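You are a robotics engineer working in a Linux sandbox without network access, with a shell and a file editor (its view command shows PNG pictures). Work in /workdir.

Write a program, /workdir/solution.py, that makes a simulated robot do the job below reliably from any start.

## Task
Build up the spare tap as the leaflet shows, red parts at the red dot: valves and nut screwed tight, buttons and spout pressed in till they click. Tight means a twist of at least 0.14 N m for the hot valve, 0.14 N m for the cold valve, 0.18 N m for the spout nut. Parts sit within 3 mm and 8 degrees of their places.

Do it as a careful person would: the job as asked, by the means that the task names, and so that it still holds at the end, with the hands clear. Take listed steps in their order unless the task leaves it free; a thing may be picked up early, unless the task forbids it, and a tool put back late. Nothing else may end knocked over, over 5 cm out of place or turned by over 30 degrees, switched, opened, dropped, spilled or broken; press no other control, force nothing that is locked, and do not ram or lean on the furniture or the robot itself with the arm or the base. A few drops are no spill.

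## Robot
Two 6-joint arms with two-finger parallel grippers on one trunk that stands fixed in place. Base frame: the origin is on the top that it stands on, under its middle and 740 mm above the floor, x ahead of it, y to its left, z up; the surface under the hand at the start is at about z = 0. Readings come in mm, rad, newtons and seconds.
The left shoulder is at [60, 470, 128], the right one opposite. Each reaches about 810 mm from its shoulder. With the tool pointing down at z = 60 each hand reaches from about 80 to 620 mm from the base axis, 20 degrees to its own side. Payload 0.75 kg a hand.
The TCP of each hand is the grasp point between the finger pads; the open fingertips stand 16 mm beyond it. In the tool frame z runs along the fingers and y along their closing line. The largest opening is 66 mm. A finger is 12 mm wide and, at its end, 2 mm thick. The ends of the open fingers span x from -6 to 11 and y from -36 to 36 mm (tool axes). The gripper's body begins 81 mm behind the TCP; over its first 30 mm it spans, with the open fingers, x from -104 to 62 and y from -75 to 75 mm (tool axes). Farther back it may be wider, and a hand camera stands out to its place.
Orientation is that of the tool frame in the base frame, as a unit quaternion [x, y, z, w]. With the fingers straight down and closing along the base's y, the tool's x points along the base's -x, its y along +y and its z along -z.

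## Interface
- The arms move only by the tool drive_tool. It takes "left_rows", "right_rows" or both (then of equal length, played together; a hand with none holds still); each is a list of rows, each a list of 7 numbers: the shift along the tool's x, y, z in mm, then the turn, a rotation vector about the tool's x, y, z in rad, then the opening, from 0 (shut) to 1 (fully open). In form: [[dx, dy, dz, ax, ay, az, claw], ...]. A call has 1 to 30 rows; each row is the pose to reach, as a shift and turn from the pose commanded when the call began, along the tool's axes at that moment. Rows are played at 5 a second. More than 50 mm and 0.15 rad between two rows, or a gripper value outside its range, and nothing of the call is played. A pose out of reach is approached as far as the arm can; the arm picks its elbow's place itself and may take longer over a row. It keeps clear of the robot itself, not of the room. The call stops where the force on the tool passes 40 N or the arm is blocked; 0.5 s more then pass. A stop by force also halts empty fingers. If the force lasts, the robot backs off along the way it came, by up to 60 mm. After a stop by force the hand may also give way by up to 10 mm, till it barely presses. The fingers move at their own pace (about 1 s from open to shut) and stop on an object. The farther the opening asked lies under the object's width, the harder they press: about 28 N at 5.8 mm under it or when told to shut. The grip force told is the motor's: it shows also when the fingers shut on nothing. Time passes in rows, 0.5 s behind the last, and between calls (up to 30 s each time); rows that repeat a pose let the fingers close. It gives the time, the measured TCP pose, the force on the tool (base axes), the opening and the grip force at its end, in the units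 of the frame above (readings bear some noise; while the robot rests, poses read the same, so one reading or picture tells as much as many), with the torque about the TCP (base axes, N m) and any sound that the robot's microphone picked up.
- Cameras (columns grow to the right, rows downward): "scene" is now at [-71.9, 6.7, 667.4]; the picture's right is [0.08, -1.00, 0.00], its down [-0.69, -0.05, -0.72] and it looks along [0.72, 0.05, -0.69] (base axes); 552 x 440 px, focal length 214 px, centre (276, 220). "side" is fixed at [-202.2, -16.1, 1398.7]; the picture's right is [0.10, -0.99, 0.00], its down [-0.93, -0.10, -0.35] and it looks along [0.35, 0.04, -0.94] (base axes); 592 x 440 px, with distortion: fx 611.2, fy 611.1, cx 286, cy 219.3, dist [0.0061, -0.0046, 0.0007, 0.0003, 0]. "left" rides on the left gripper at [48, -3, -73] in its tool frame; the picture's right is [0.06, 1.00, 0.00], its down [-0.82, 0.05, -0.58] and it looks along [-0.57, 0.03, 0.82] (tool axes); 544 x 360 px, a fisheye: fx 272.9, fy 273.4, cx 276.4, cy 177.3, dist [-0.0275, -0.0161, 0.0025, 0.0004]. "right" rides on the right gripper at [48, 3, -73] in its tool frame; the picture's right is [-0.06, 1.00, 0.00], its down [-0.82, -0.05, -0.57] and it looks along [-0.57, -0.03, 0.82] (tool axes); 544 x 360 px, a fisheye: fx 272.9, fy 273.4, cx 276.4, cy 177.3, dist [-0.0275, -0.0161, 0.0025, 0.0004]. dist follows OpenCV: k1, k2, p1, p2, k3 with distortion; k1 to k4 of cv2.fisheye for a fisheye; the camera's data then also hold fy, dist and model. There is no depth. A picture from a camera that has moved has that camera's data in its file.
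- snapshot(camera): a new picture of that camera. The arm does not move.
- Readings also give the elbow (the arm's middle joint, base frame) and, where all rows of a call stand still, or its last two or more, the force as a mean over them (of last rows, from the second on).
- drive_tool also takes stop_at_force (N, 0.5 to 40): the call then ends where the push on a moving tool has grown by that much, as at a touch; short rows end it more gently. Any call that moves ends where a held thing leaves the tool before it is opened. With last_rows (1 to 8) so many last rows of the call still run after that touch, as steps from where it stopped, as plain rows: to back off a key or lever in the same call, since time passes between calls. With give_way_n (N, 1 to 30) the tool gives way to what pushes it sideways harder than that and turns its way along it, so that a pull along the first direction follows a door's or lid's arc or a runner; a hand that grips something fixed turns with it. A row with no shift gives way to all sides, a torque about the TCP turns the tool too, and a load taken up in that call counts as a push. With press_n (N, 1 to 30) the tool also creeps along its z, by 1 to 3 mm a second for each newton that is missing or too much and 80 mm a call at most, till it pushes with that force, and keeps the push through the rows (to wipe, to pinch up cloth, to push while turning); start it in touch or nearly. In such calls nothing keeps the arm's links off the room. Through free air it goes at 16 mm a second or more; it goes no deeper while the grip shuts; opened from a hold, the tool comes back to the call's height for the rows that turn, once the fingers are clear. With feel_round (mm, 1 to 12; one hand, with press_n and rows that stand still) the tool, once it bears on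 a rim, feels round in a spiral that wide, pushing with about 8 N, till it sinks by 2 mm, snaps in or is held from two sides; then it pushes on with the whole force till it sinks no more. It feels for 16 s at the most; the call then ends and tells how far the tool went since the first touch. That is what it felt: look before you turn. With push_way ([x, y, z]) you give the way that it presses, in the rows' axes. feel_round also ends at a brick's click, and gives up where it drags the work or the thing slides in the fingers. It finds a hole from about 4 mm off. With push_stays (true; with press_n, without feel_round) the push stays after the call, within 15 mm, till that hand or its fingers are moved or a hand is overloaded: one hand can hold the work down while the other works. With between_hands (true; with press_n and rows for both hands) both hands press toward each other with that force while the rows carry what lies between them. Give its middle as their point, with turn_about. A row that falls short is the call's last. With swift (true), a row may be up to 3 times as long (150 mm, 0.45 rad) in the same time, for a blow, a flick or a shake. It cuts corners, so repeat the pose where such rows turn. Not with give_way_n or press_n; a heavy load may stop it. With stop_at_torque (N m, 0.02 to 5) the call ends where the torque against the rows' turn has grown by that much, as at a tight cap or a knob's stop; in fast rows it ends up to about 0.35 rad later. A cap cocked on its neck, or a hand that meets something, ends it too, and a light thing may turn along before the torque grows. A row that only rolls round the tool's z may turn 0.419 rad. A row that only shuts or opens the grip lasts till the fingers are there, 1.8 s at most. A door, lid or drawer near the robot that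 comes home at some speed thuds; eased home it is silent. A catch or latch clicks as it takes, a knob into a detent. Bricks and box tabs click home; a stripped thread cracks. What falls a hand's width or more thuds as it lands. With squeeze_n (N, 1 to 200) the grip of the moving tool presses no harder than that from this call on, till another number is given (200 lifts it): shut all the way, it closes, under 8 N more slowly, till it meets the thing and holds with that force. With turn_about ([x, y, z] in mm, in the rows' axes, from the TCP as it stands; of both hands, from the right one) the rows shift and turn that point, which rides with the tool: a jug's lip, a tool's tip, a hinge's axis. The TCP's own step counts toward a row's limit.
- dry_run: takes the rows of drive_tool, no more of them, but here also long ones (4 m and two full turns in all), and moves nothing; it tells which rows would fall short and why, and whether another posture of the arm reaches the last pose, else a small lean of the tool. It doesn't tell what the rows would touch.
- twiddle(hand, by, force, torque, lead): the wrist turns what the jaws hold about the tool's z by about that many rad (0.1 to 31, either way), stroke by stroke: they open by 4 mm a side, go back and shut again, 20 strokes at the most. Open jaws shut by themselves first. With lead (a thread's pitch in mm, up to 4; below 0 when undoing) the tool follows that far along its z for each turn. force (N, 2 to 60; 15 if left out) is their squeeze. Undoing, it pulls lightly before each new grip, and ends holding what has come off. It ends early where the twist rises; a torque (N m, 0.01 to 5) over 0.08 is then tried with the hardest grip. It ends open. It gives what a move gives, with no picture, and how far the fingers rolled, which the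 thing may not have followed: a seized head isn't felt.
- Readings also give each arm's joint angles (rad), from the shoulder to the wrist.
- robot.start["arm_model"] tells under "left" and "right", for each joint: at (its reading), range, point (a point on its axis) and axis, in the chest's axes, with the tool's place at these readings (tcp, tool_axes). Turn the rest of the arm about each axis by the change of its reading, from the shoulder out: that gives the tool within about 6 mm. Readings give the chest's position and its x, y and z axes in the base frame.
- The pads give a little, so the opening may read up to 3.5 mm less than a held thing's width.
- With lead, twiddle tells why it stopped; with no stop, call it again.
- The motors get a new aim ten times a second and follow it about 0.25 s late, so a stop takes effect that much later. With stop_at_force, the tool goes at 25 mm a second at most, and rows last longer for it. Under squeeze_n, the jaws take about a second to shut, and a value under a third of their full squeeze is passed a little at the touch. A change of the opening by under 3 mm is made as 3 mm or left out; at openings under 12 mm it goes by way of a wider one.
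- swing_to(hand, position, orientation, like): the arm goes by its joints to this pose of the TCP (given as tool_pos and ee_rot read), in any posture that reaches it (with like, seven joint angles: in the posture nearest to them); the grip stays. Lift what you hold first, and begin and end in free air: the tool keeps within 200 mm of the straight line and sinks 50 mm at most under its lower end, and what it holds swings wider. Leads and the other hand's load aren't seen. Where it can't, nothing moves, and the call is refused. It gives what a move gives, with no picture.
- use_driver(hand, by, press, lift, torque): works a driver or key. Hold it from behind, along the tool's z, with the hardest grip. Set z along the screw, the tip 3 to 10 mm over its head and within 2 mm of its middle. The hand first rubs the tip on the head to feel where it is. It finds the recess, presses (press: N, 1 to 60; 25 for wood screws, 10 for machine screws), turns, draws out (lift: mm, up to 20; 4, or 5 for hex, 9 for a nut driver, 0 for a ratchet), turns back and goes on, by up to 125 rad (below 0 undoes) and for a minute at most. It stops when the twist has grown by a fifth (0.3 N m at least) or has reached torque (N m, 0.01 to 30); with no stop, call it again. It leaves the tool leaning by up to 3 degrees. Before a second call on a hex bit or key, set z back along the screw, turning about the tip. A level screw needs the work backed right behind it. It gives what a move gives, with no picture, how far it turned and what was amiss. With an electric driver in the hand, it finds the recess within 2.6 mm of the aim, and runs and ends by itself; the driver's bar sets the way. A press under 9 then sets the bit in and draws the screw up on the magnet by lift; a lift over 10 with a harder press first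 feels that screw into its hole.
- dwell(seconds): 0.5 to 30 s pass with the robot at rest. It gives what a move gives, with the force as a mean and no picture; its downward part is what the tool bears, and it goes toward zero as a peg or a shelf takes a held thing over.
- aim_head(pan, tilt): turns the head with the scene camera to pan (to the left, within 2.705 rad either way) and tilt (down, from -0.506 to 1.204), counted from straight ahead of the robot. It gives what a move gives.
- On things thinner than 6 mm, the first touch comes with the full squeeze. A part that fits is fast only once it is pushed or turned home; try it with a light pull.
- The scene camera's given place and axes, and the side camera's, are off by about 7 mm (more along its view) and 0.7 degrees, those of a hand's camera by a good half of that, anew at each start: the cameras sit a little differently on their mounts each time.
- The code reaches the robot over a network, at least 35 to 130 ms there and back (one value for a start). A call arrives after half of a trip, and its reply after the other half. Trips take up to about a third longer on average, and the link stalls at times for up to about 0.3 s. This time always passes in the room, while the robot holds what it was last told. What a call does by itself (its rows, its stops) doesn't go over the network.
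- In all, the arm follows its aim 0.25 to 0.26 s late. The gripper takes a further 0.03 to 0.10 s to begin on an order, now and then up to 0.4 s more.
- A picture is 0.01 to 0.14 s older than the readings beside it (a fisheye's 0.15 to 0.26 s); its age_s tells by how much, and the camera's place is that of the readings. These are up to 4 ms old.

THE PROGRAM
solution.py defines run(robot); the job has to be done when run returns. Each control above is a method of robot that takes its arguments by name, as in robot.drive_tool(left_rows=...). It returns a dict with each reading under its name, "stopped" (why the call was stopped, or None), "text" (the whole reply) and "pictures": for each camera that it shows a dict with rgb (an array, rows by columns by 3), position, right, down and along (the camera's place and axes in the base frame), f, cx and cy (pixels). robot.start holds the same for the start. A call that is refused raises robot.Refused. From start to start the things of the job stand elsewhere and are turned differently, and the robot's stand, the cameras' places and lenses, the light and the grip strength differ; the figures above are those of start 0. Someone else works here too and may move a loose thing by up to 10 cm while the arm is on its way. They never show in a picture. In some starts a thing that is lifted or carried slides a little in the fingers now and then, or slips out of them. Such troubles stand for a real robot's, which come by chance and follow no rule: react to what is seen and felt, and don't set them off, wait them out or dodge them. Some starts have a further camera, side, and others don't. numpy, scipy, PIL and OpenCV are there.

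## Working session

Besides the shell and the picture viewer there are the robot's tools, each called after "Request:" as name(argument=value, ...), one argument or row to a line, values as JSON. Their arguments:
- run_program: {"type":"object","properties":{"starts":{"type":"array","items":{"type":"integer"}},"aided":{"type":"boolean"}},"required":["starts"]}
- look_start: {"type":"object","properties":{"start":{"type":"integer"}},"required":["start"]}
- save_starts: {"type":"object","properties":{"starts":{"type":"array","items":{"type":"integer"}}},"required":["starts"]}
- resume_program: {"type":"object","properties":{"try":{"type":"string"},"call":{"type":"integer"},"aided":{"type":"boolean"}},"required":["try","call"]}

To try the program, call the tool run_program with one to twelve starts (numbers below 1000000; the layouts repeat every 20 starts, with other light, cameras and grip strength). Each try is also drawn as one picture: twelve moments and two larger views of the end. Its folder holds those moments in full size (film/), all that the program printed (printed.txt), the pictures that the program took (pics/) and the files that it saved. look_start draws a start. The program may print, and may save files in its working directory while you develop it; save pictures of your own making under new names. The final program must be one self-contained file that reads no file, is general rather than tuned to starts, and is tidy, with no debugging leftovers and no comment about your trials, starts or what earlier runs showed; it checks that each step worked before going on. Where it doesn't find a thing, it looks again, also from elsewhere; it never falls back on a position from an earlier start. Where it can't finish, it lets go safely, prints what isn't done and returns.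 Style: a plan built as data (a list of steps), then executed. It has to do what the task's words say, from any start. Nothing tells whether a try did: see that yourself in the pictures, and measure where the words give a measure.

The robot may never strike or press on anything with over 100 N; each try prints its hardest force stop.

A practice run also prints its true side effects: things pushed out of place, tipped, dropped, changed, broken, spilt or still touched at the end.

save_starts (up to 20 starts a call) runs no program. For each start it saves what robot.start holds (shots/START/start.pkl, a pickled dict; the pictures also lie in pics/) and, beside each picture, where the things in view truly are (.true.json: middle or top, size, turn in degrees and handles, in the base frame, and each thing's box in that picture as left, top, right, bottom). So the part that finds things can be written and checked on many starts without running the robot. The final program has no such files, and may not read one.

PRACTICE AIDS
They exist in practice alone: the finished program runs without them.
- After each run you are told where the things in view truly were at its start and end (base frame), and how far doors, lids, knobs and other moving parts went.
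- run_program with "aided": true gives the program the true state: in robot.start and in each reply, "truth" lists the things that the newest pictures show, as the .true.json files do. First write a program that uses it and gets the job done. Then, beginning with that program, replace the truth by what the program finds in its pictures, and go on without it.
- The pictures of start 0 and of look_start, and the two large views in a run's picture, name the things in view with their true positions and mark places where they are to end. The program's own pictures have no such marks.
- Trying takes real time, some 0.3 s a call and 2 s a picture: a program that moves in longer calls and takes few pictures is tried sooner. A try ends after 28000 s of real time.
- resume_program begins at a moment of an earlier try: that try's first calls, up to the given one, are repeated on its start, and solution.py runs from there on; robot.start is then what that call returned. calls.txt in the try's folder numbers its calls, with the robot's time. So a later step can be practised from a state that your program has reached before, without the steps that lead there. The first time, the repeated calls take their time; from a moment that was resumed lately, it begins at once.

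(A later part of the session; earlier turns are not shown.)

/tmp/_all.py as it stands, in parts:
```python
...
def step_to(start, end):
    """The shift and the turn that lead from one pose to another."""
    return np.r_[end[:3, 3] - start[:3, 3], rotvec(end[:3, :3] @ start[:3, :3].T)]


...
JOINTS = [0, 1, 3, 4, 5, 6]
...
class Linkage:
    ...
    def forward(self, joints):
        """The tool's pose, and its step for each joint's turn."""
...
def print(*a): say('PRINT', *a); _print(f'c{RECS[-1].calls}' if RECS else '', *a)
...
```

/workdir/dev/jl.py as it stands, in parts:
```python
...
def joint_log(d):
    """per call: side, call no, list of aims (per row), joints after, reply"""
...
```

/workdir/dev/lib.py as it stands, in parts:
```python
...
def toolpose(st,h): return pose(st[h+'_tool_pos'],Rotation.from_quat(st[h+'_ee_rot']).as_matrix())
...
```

View /workdir/v/a.png

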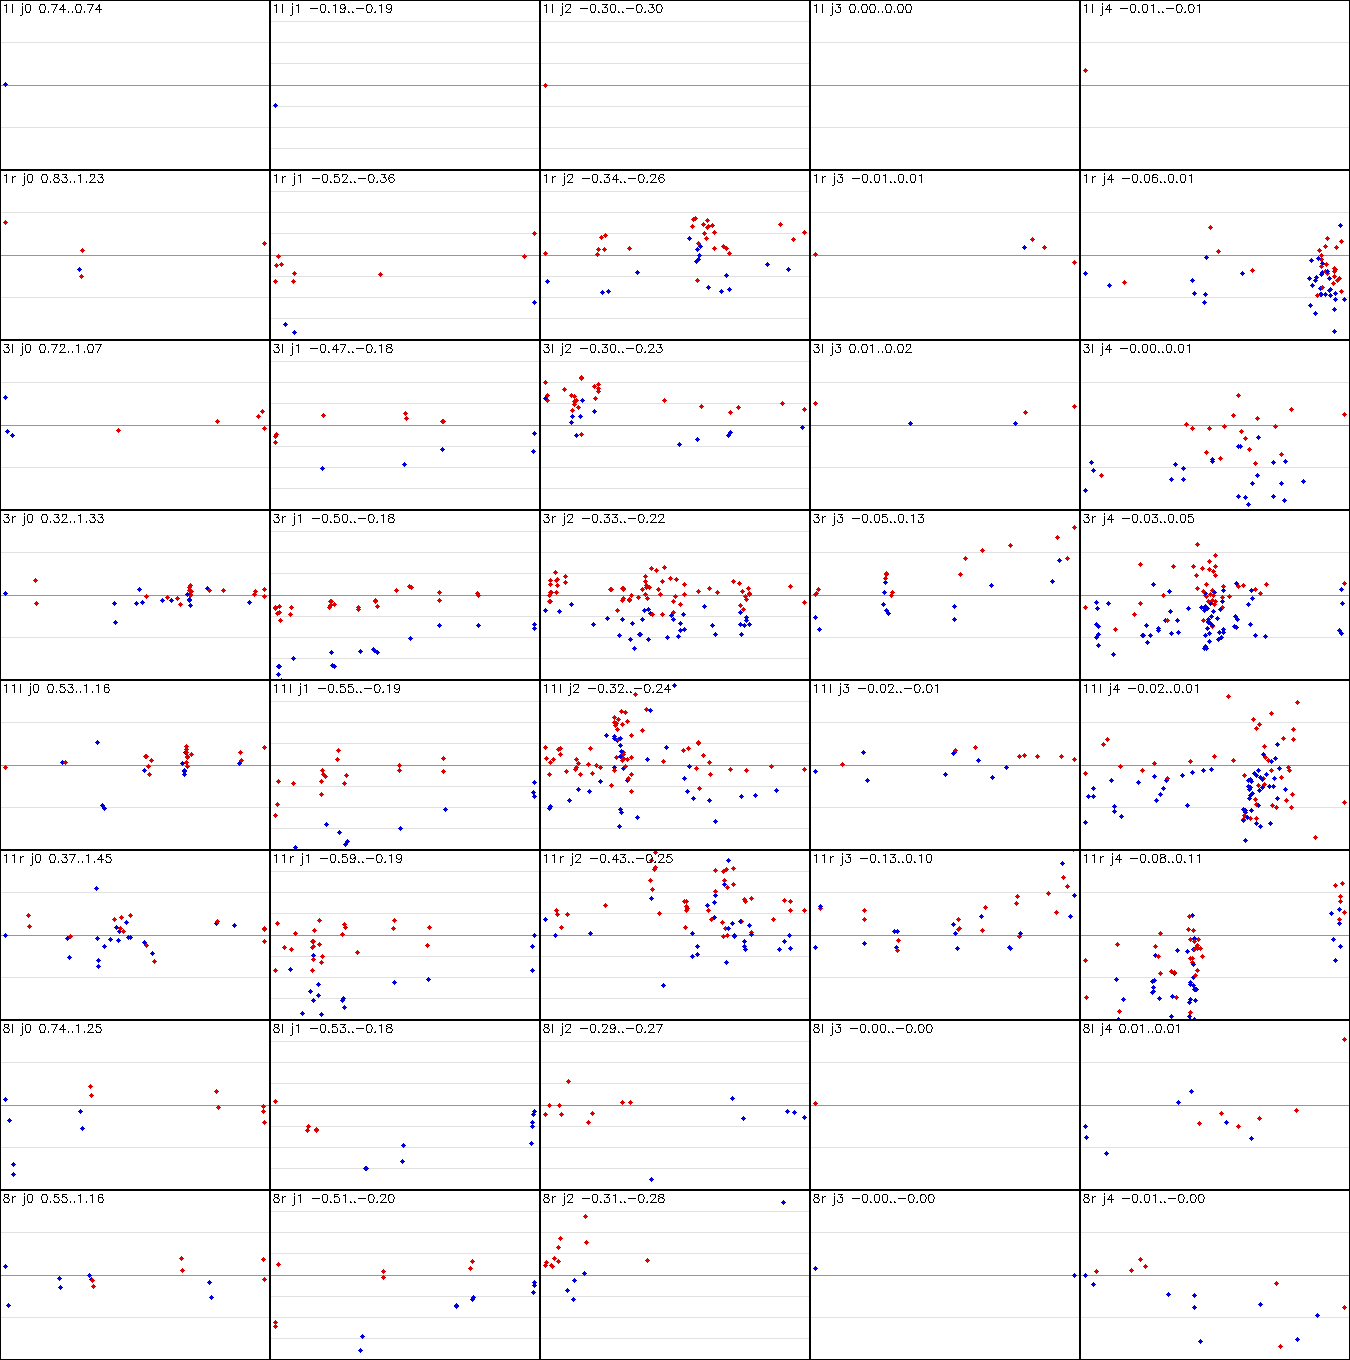

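```bash
cd /workdir/dev; export OMP_NUM_THREADS=1 OPENBLAS_NUM_THREADS=1; cat > jl4.py <<'E'
from jl import *
for run in ('050_start3','050_start1','050_start11'):
    J=joint_log('/workdir/runs/'+run); pickle.dump(J,open(f'/tmp/J_{run}.pkl','wb'))
    for s in ('left','right'):
        E=[e for e in J if e['side']==s]; rough=np.array([np.array(e['r'][s+'_joint angles'])[JOINTS] for e in E])
        d=np.array([step_to(e['L'].forward(q)[0],toolpose(e['r'],s)) for e,q in zip(E,rough)])*[1,1,1,1e3,1e3,1e3]
        dq=1000*(rough-np.array([e['joints'] for e in E]))
        print(run,s,'pose',d.mean(0).round(2).tolist(),d.std(0).round(2).tolist(),'joints',dq.mean(0),dq.std(0))
E
python3 jl4.py | sed 's/  */ /g'
```

```text
 050_start3 left pose [0.27, 0.02, -0.17, -0.01, -0.02, 0.25] [0.26, 0.26, 0.28, 1.16, 1.02, 1.1] joints [ 0.6 -0.5 0.2 -0. 0.3 0.4] [0.8 0.7 1.1 1. 1.3 1.1]
 050_start3 right pose [0.14, 0.03, -0.12, -0.17, 0.07, 0.06] [0.31, 0.24, 0.34, 1.14, 1.11, 1.13] joints [ 0.2 -0.6 0.4 0.1 -0.1 0.2] [0.8 0.9 1.3 1. 1.3 1.2]
 050_start1 left pose [0.02, -0.19, 0.09, -0.33, -0.23, 0.36] [0.26, 0.27, 0.33, 1.0, 1.14, 1.11] joints [-0.2 -0.3 0.7 0. -0. -0.6] [0.7 0.9 1.4 1. 1.3 1.2]
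 050_start1 right pose [-0.06, -0.16, 0.15, 0.24, -0.13, 0.07] [0.28, 0.24, 0.34, 1.22, 1.09, 1.15] joints [ 0.1 0.9 -0.9 -0. 0.3 0.2] [0.7 0.8 1.3 1.1 1.4 1.2]
 050_start11 left pose [-0.16, -0.09, 0.14, -0.1, 0.08, -0.11] [0.27, 0.26, 0.41, 1.2, 1.1, 1.17] joints [-0.3 0.2 0.1 -0.1 -0.3 -0.2] [0.7 1.1 1.7 1. 1.5 1.1]
 050_start11 right pose [-0.02, -0.16, 0.21, 0.06, -0.17, -0.08] [0.28, 0.27, 0.35, 1.13, 1.02, 1.22] joints [ 0.1 0.9 -0.9 0. 0.2 -0. ] [0.7 2. 3.7 1.3 2.1 1.7]
```

```bash
cd /workdir && ls && wc -l src/*.py dev/*.py && cat dev/b.sh && cat src/d_arm.py
```

```text
__pycache__
dev
pics
runs
shots
solution.py
src
start0
tl.py
v
   274 src/a_geometry.py
   174 src/b_picture.py
   101 src/c_kit.py
   319 src/d_arm.py
   157 src/e_bench.py
    73 src/f_room.py
    86 src/g_finding.py
   416 src/h_skills.py
    59 src/y_plan.py
    49 dev/acc.py
     8 dev/acc2.py
    39 dev/base0.py
   103 dev/devfoot.py
    44 dev/f0.py
    13 dev/f1.py
    15 dev/fing0.py
    17 dev/fing1.py
    25 dev/fing2.py
    73 dev/fing3.py
    17 dev/fr0.py
    25 dev/fr1.py
    39 dev/geo.py
    13 dev/hand0.py
    13 dev/hand1.py
    26 dev/jl.py
    25 dev/jl2.py
    13 dev/jl3.py
     8 dev/jl4.py
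    30 dev/kin0.py
    23 dev/kin1.py
    58 dev/kit0.py
   103 dev/kit1.py
    44 dev/lib.py
    26 dev/mont.py
    22 dev/off.py
    23 dev/ov0.py
    16 dev/plan0.py
    14 dev/plan1.py
    20 dev/plan2.py
    12 dev/plan3.py
    16 dev/plot.py
    19 dev/q0.py
     9 dev/q1.py
     5 dev/q2.py
    12 dev/s0.py
    33 dev/sp0.py
    23 dev/stiff.py
    10 dev/stiff2.py
    18 dev/t.py
    15 dev/trl.py
    13 dev/vl.py
    32 dev/x1.py
    18 dev/x10.py
    24 dev/x11.py
    31 dev/x12.py
    13 dev/x13.py
     8 dev/x14.py
    17 dev/x15.py
    26 dev/x16.py
    34 dev/x17.py
    17 dev/x18.py
    13 dev/x19.py
    21 dev/x2.py
    18 dev/x3.py
    22 dev/x4.py
    30 dev/x5.py
    28 dev/x6.py
     9 dev/x7.py
    37 dev/x8.py
    38 dev/x9.py
    24 dev/y1.py
    13 dev/y2.py
  3261 total
#!/bin/bash
# usage: dev/b.sh dev/yN.py ["(run, checkpoint[, last])"]
cd /workdir
cat src/[a-y]_*.py dev/devfoot.py $1 > solution.py
echo "import glob; RESUME = ${2:-None}" >> solution.py
python3 -m py_compile solution.py


# ---------------------------------------------------------------------------
# The arms
# ---------------------------------------------------------------------------

DOWN = np.diag([-1.0, 1.0, -1.0])
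FULL_OPENING = 66.0
JOINTS = [0, 1, 3, 4, 5, 6]
LEAST_ELBOW = 0.45  # rad; a straighter arm is hard to steer
FRICTION_LAG = np.array([0.0025, 0.011, 0.006, 0.003, 0.003, 0.003])  # rad that a sliding joint trails its aim
STIFFNESS = np.array([100, 250, 220, 40, 40, 8.5])  # N m / rad


class Setback(Exception):
    """A step didn't go as it should."""


class Lost(Setback):
    """A part isn't where it was thought to be."""


class Linkage:
    """An arm's kinematics in the base frame."""

    def __init__(self, model, chest):
        self.rest = np.array(model["at"])[JOINTS]
        self.limits = np.array(model["range"])[JOINTS]
        self.axes = unit(np.array(model["axis"])[JOINTS])
        self.points = np.array(model["point"])[JOINTS] + chest
        tool_axes = Rotation.from_matrix(np.array(model["tool_axes"]).T).as_matrix()
        self.tool = pose(np.array(model["tcp"]) + chest, tool_axes)
        self.waist_way, self.roll_way = np.sign(self.axes[0] @ Z), np.sign(self.axes[5] @ tool_axes[:, 2])

    def forward(self, joints):
        """The tool's pose, and its step for each joint's turn."""
        link, axes, points = np.eye(4), [], []
        for axis, point, angle in zip(self.axes, self.points, joints - self.rest):
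            axes.append(link[:3, :3] @ axis)
            points.append(apply(link, point))
            link = link @ nudge(np.r_[0, 0, 0, axis * angle], point)
        tool = link @ self.tool
        return tool, np.hstack([np.cross(axes, tool[:3, 3] - np.array(points)), axes]).T

    def solve(self, goal, joints):
        """The joint angles near the given ones that put the tool at a pose; None if there are none."""
        for _ in range(30):
            tool, rates = self.forward(joints)
            miss = step_to(tool, goal)
            if abs(miss[:3]).max() < 0.01 and abs(miss[3:]).max() < 1e-4:
                return joints
            change = np.linalg.lstsq(rates, miss, rcond=None)[0]
            joints = joints + change / max(1, abs(change).max() / 0.3)
        return None

    def allows(self, joints, margin=0.05):
        return joints is not None and ((joints > self.limits[:, 0] + margin) & (joints < self.limits[:, 1] - margin)).all()


class Calibration:
    """A Kalman filter for where the hands truly are in the board's frame.

    Its state is a correction to the base's pose and, for each arm, the offsets of its joints,
    the sag of three of them, and a remainder that holds only near the present posture.
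    """

    REMAINDER = spread([1.0, 1.0, 0.6], 0.12)

    def __init__(self, base, doubt):
        self.base = base
        self.state = np.zeros(36)
        self.doubt = np.zeros((36, 36))
        self.doubt[:6, :6] = doubt
        for first in (6, 21):
            self.doubt[first:first + 9, first:first + 9] = np.diag(np.radians([1.3] * 6 + [0.4] * 3) ** 2)
            self.doubt[first + 9:first + 15, first + 9:first + 15] = self.REMAINDER

    def stand(self, state=None):
        """The base's pose in the board's frame."""
        return nudge((self.state if state is None else state)[:6], np.zeros(3)) @ self.base

    def bend(self, arm, joints, state):
        own = state[arm.slots]
        load = arm.linkage.forward(joints)[1][2] / 400
        return own[:6] + np.r_[0, own[6] * load[1], own[7] * load[2], 0, own[8] * load[4], 0]

    def tool(self, arm, joints, state=None):
        state = self.state if state is None else state
        bent = arm.linkage.forward(joints + self.bend(arm, joints, state))[0]
        return self.stand(state) @ stepped(bent, state[arm.slots][9:])

    def joints_for(self, arm, goal, joints):
        goal = stepped(inverse(self.stand()) @ goal, -self.state[arm.slots][9:])
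        bent = arm.linkage.solve(goal, joints + self.bend(arm, joints, self.state))
        return None if bent is None else bent - self.bend(arm, bent, self.state)

    def camera_rates(self, arm):
        """The camera's step for a change in each part of the state."""
        eye = self.tool(arm, arm.joints) @ arm.mount
        rates = np.zeros((6, len(self.state)))
        for slot in [*range(6), *arm.slots]:
            state = self.state + 1e-4 * (np.arange(len(self.state)) == slot)
            rates[:, slot] = step_to(eye, self.tool(arm, arm.joints, state) @ arm.mount) / 1e-4
        return rates

    def travel(self, arm, distance):
        keep, slots = np.exp(-distance / 200), arm.slots[9:]
        self.state[slots] *= keep
        self.doubt[slots] *= keep
        self.doubt[:, slots] *= keep
        self.doubt[np.ix_(slots, slots)] += (1 - keep ** 2) * self.REMAINDER + spread(0.1, 0.04)

    def learn(self, rates, step, remaining):
        """Takes in a picture, which moved the camera by step and left it with the covariance remaining."""
        before = rates @ self.doubt @ rates.T
        gain = self.doubt @ rates.T @ np.linalg.inv(before)
        self.state = self.state + gain @ step
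        self.doubt = self.doubt - gain @ (before - remaining) @ gain.T


class Arm:
    """An arm's readings and moves. Its poses are the true ones, in the board's frame."""

    def __init__(self, robot, side, calibration):
        self.robot, self.side, self.calibration = robot, side, calibration
        self.leftward, first = (1, 6) if side == "left" else (-1, 21)
        self.slots = first + np.arange(15)
        self.linkage = Linkage(robot.start["arm_model"][side], np.array(robot.start["chest position"]))
        self.joints = None
        self.read(robot.start)
        self.aim = self.joints
        self.droop = np.zeros(6)
        self.adrift = False
        self.sounds = []
        self.opening = self.width
        self.mount = self.find_mount(Picture(robot.start["pictures"][side]))

    def find_mount(self, picture):
        """The camera's pose on the hand, from where it sees the open fingers."""
        told = picture.eye = inverse(self.linkage.forward(self.joints)[0]) @ picture.eye
        doubt, rows = spread(4.5, 0.3), finger_edges(self.width)
        tips = rows[rows[:, 0, 2] > -25]
        picture.eye = stepped(told, -search(picture, tips, told[:3, 3], spread(4.5, 0.01)))
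        plain = 0.5 * picture.smooth @ COLOUR_AXES.T / np.float32(np.percentile(picture.smooth, 70))
        for widths in ((4, 2.5), (2.5, 1.5), (1, 0.8)):
            edges = Edges(picture, rows[picture.inside(picture.pixels(rows[:, 0]))], 10, plain)
            step, _ = settle(edges, -edges.rates(picture.eye[:3, 3]), np.linalg.inv(doubt), step_to(picture.eye, told), widths)
            picture.eye = stepped(picture.eye, step)
        return picture.eye

    def read(self, reply):
        told = pose(reply[f"{self.side}_tool_pos"], Rotation.from_quat(reply[f"{self.side}_ee_rot"]).as_matrix())
        rough = np.array(reply[f"{self.side}_joint angles"])[JOINTS]
        joints = self.linkage.solve(told, rough)
        joints = rough if joints is None else joints
        if self.joints is not None:
            self.calibration.travel(self, abs(joints - self.joints) @ [400, 300, 300, 150, 150, 60])
        self.joints = joints
        self.width = reply[f"{self.side}_grip_width"]
        self.force = np.array(reply[f"{self.side}_ft_force"])
        self.torque = np.array(reply[f"{self.side}_ft_torque"])
        return reply

    def tool(self):
        return self.calibration.tool(self, self.joints)

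    def posture(self, goal):
        """The joint angles for a pose, with the wrist bent as at the start; None if it is out of easy reach."""
        joints = self.linkage.rest.copy()
        shoulder = apply(self.calibration.stand(), self.linkage.points[1])
        ahead = self.calibration.tool(self, joints)[:3, 3] - shoulder
        joints[0] += self.linkage.waist_way * wrap(heading(goal[:3, 3] - shoulder) - heading(ahead))
        across = (inverse(self.calibration.tool(self, joints)) @ goal)[:3, 1]
        joints[5] += self.linkage.roll_way * (heading(across) - np.pi / 2)
        joints = self.calibration.joints_for(self, goal, joints)
        if joints is not None:
            joints[5] = wrap(joints[5])
        return joints if self.linkage.allows(joints) and joints[2] > LEAST_ELBOW else None

    def path(self, goals, pace=35, joints=None):
        """Joint angles along straight lines through the goals, pace mm apart; None if the arm can't follow."""
        joints = self.joints if joints is None else joints
        start, found = self.calibration.tool(self, joints), []
        for goal in goals:
            step = step_to(start, goal)
            count = int(np.ceil(max(np.linalg.norm(step[:3]) / pace, np.linalg.norm(step[3:]) / 0.12, 1)))
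            for share in np.arange(1, count + 1) / count:
                joints = self.calibration.joints_for(self, stepped(start, share * step), joints)
                if not self.linkage.allows(joints, 0.01):
                    return None
                found.append(joints)
            start = goal
        return found

    def sweep(self, start, end, shift=45, turn=0.14):
        """Joint angles that run evenly from one posture to another, in steps that fit into rows."""
        rates = self.linkage.forward((start + end) / 2)[1] @ (end - start)
        count = int(np.ceil(max(np.linalg.norm(rates[:3]) / shift, np.linalg.norm(rates[3:]) / turn, 1)))
        return list(np.linspace(start, end, count + 1)[1:])

    def send(self, rows, aim, **options):
        rows = [[*map(float, row), min(self.opening / FULL_OPENING, 1.0)] for row in rows]
        reply = self.read(self.robot.drive_tool(**{f"{self.side}_rows": rows}, **options))
        self.aim = self.joints if reply["stopped"] else aim
        self.adrift = self.adrift or bool(reply["stopped"])
        self.sounds += [reply["heard"]] if reply.get("heard") else []
        return reply

    def play(self, aims, **options):
        """Sends the joints' aims as rows."""
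        aims = [aim for start, end in zip([self.aim, *aims], aims) for aim in self.sweep(start, end)]
        for first in range(0, len(aims), 30):
            back = inverse(self.linkage.forward(self.aim)[0])
            moves = [back @ self.linkage.forward(aim)[0] for aim in aims[first:first + 30]]
            rows = [np.r_[move[:3, 3], rotvec(move)] for move in moves]
            stopped = self.send(rows, aims[first:first + 30][-1], **options)["stopped"]
            if stopped:
                raise Setback(f"the {self.side} arm stopped: {stopped}")

    def anchor(self):
        """After a stop the robot's aim isn't known exactly; a swing to the present pose sets it anew."""
        tool = self.linkage.forward(self.joints)[0]
        self.aim, self.adrift, self.droop = self.joints, False, np.zeros(6)
        self.read(self.robot.swing_to(
            hand=self.side, position=tool[:3, 3].tolist(), like=np.insert(self.joints, 2, 0).tolist(),
            orientation=Rotation.from_matrix(tool[:3, :3]).as_quat().tolist()))

    def lag(self):
        return self.aim - self.droop - self.joints

    def follow(self, path, **options):
        """Follows joint angles in free air. The aims run ahead by what the joints' friction holds back."""
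        aims, last = [], self.joints
        lead = np.clip(self.lag(), -FRICTION_LAG, FRICTION_LAG)
        for joints in path:
            sliding = np.clip((joints - last) / FRICTION_LAG, -1, 1)
            lead = lead + abs(sliding) * (np.sign(sliding) * FRICTION_LAG - lead)
            aims.append(joints + lead + self.droop)
            last = joints
        self.play(aims + aims[-1:], **options)
        self.droop = self.droop + 0.25 * abs(sliding) * np.clip(last - self.joints, -FRICTION_LAG, FRICTION_LAG)

    def move(self, *goals, pace=35, **options):
        path = self.path(goals, pace)
        if path is None:
            raise Setback(f"the {self.side} arm can't reach that far")
        self.follow(path, **options)

    def miss(self, goal, point):
        """The step that a point of the tool's frame still has to make for the tool to be at the goal."""
        return step_to(self.tool() @ pose(point), goal @ pose(point))

    def rates(self, point):
        """The step that a point of the tool's frame makes for each joint's turn."""
        tool, rates = self.linkage.forward(self.joints)
        rates[:3] += np.cross(rates[3:].T, tool[:3, :3] @ point).T
        return turning(self.calibration.stand()) @ rates

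    def peck(self, step, point, rise=14):
        """Lifts the tool and sets it down again with its aim moved by a step. The joints trail alike each time."""
        ways = np.linalg.inv(self.rates(point))
        base = self.aim + ways @ step
        self.play([base + ways[:, 2] * rise * share for share in (0.6, 1, 1, 0.65, 0.35, 0.15, 0, 0)])

    def bear(self, force, point):
        """Moves the aim toward where a point of the tool's frame bears just this force, given in the base's axes."""
        tool, rates = self.linkage.forward(self.joints)
        lever = tool[:3, :3] @ point / 1000
        missing = np.r_[(force - self.force) / 1000, np.cross(lever, force) - self.torque]
        self.play([self.aim - 0.6 * missing @ rates / STIFFNESS] * 2)

    def roll(self, angle, sink=0.0, rate=0.4, **options):
        """Turns the tool about its z axis and sinks along it. Tells whether something stopped it."""
        count = int(np.ceil(abs(angle) / rate + 1e-6))
        rows = [np.array([0, 0, sink, 0, 0, angle]) * min(row / count, 1) for row in range(1, count + 2)]
        aim = self.linkage.forward(self.aim)[0] @ pose(sink * Z, rot(angle * Z))
        aim = self.linkage.solve(aim, self.aim + self.linkage.roll_way * angle * np.eye(6)[5])
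        return self.send(rows, aim, **options)["stopped"]

    def creep(self, goal, point, leeway=0.0):
        """A short move. The shoulder sticks and jumps most, so it rests where the other joints can do it;
        so does the elbow where the height is right to within the leeway."""
        rates, miss = self.rates(point), self.miss(goal, point)
        change = np.linalg.solve(rates, miss)
        if np.linalg.norm(miss[:3]) < 10 and np.linalg.norm(miss[3:]) < 0.025:
            level = abs(miss[2]) < leeway
            rates[:, 1:3 if level else 2] = 0
            weighted = rates.T * np.array([1, 1, 0 if level else 1, 25, 25, 25]) ** 2
            change = np.linalg.solve(weighted @ rates + np.diag([1, 1, 1, 40, 1, 10]) * 25, weighted @ miss)
        way = np.sign(change) * (abs(change) * np.linalg.norm(rates * np.repeat([1, 40], 3)[:, None], axis=0) > 0.25)
        lead = way * np.maximum(FRICTION_LAG - way * self.lag(), -0.3 * np.minimum(abs(change), FRICTION_LAG))
        count = int(np.ceil(np.linalg.norm(miss[:3]) / 3 + 1e-6))
        self.play([self.aim + lead + abs(way) * change * min(row / count, 1) for row in range(1, count + 2)])

    def trim(self, goal, point, within, leeway=1.5, tries=10):
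        """Creeps on till the point is as near to its goal as asked, sideways and in height."""
        for _ in range(tries):
            miss = self.miss(goal, point)
            if np.hypot(*miss[:2]) < within and abs(miss[2]) < leeway and np.linalg.norm(miss[3:]) < 0.025:
                return True
            self.creep(goal, point, leeway)
        return False

    def jaws(self, opening, **options):
        self.opening = float(np.clip(opening, 0, FULL_OPENING))
        self.send(np.zeros((3, 6)), self.aim, **options)

    def release(self, opening):
        """Takes the strain off the joints and opens the fingers."""
        self.opening = min(opening, FULL_OPENING)
        self.play([self.joints + self.droop] * 3)

    def rolled(self):
        """The wrist's turn about the tool's z from the middle of its range."""
        return self.linkage.roll_way * self.joints[5]

    def twist(self):
        """The torque with which the wrist turns on, in N m."""
        return -self.torque @ self.linkage.forward(self.joints)[0][:3, 2]
```

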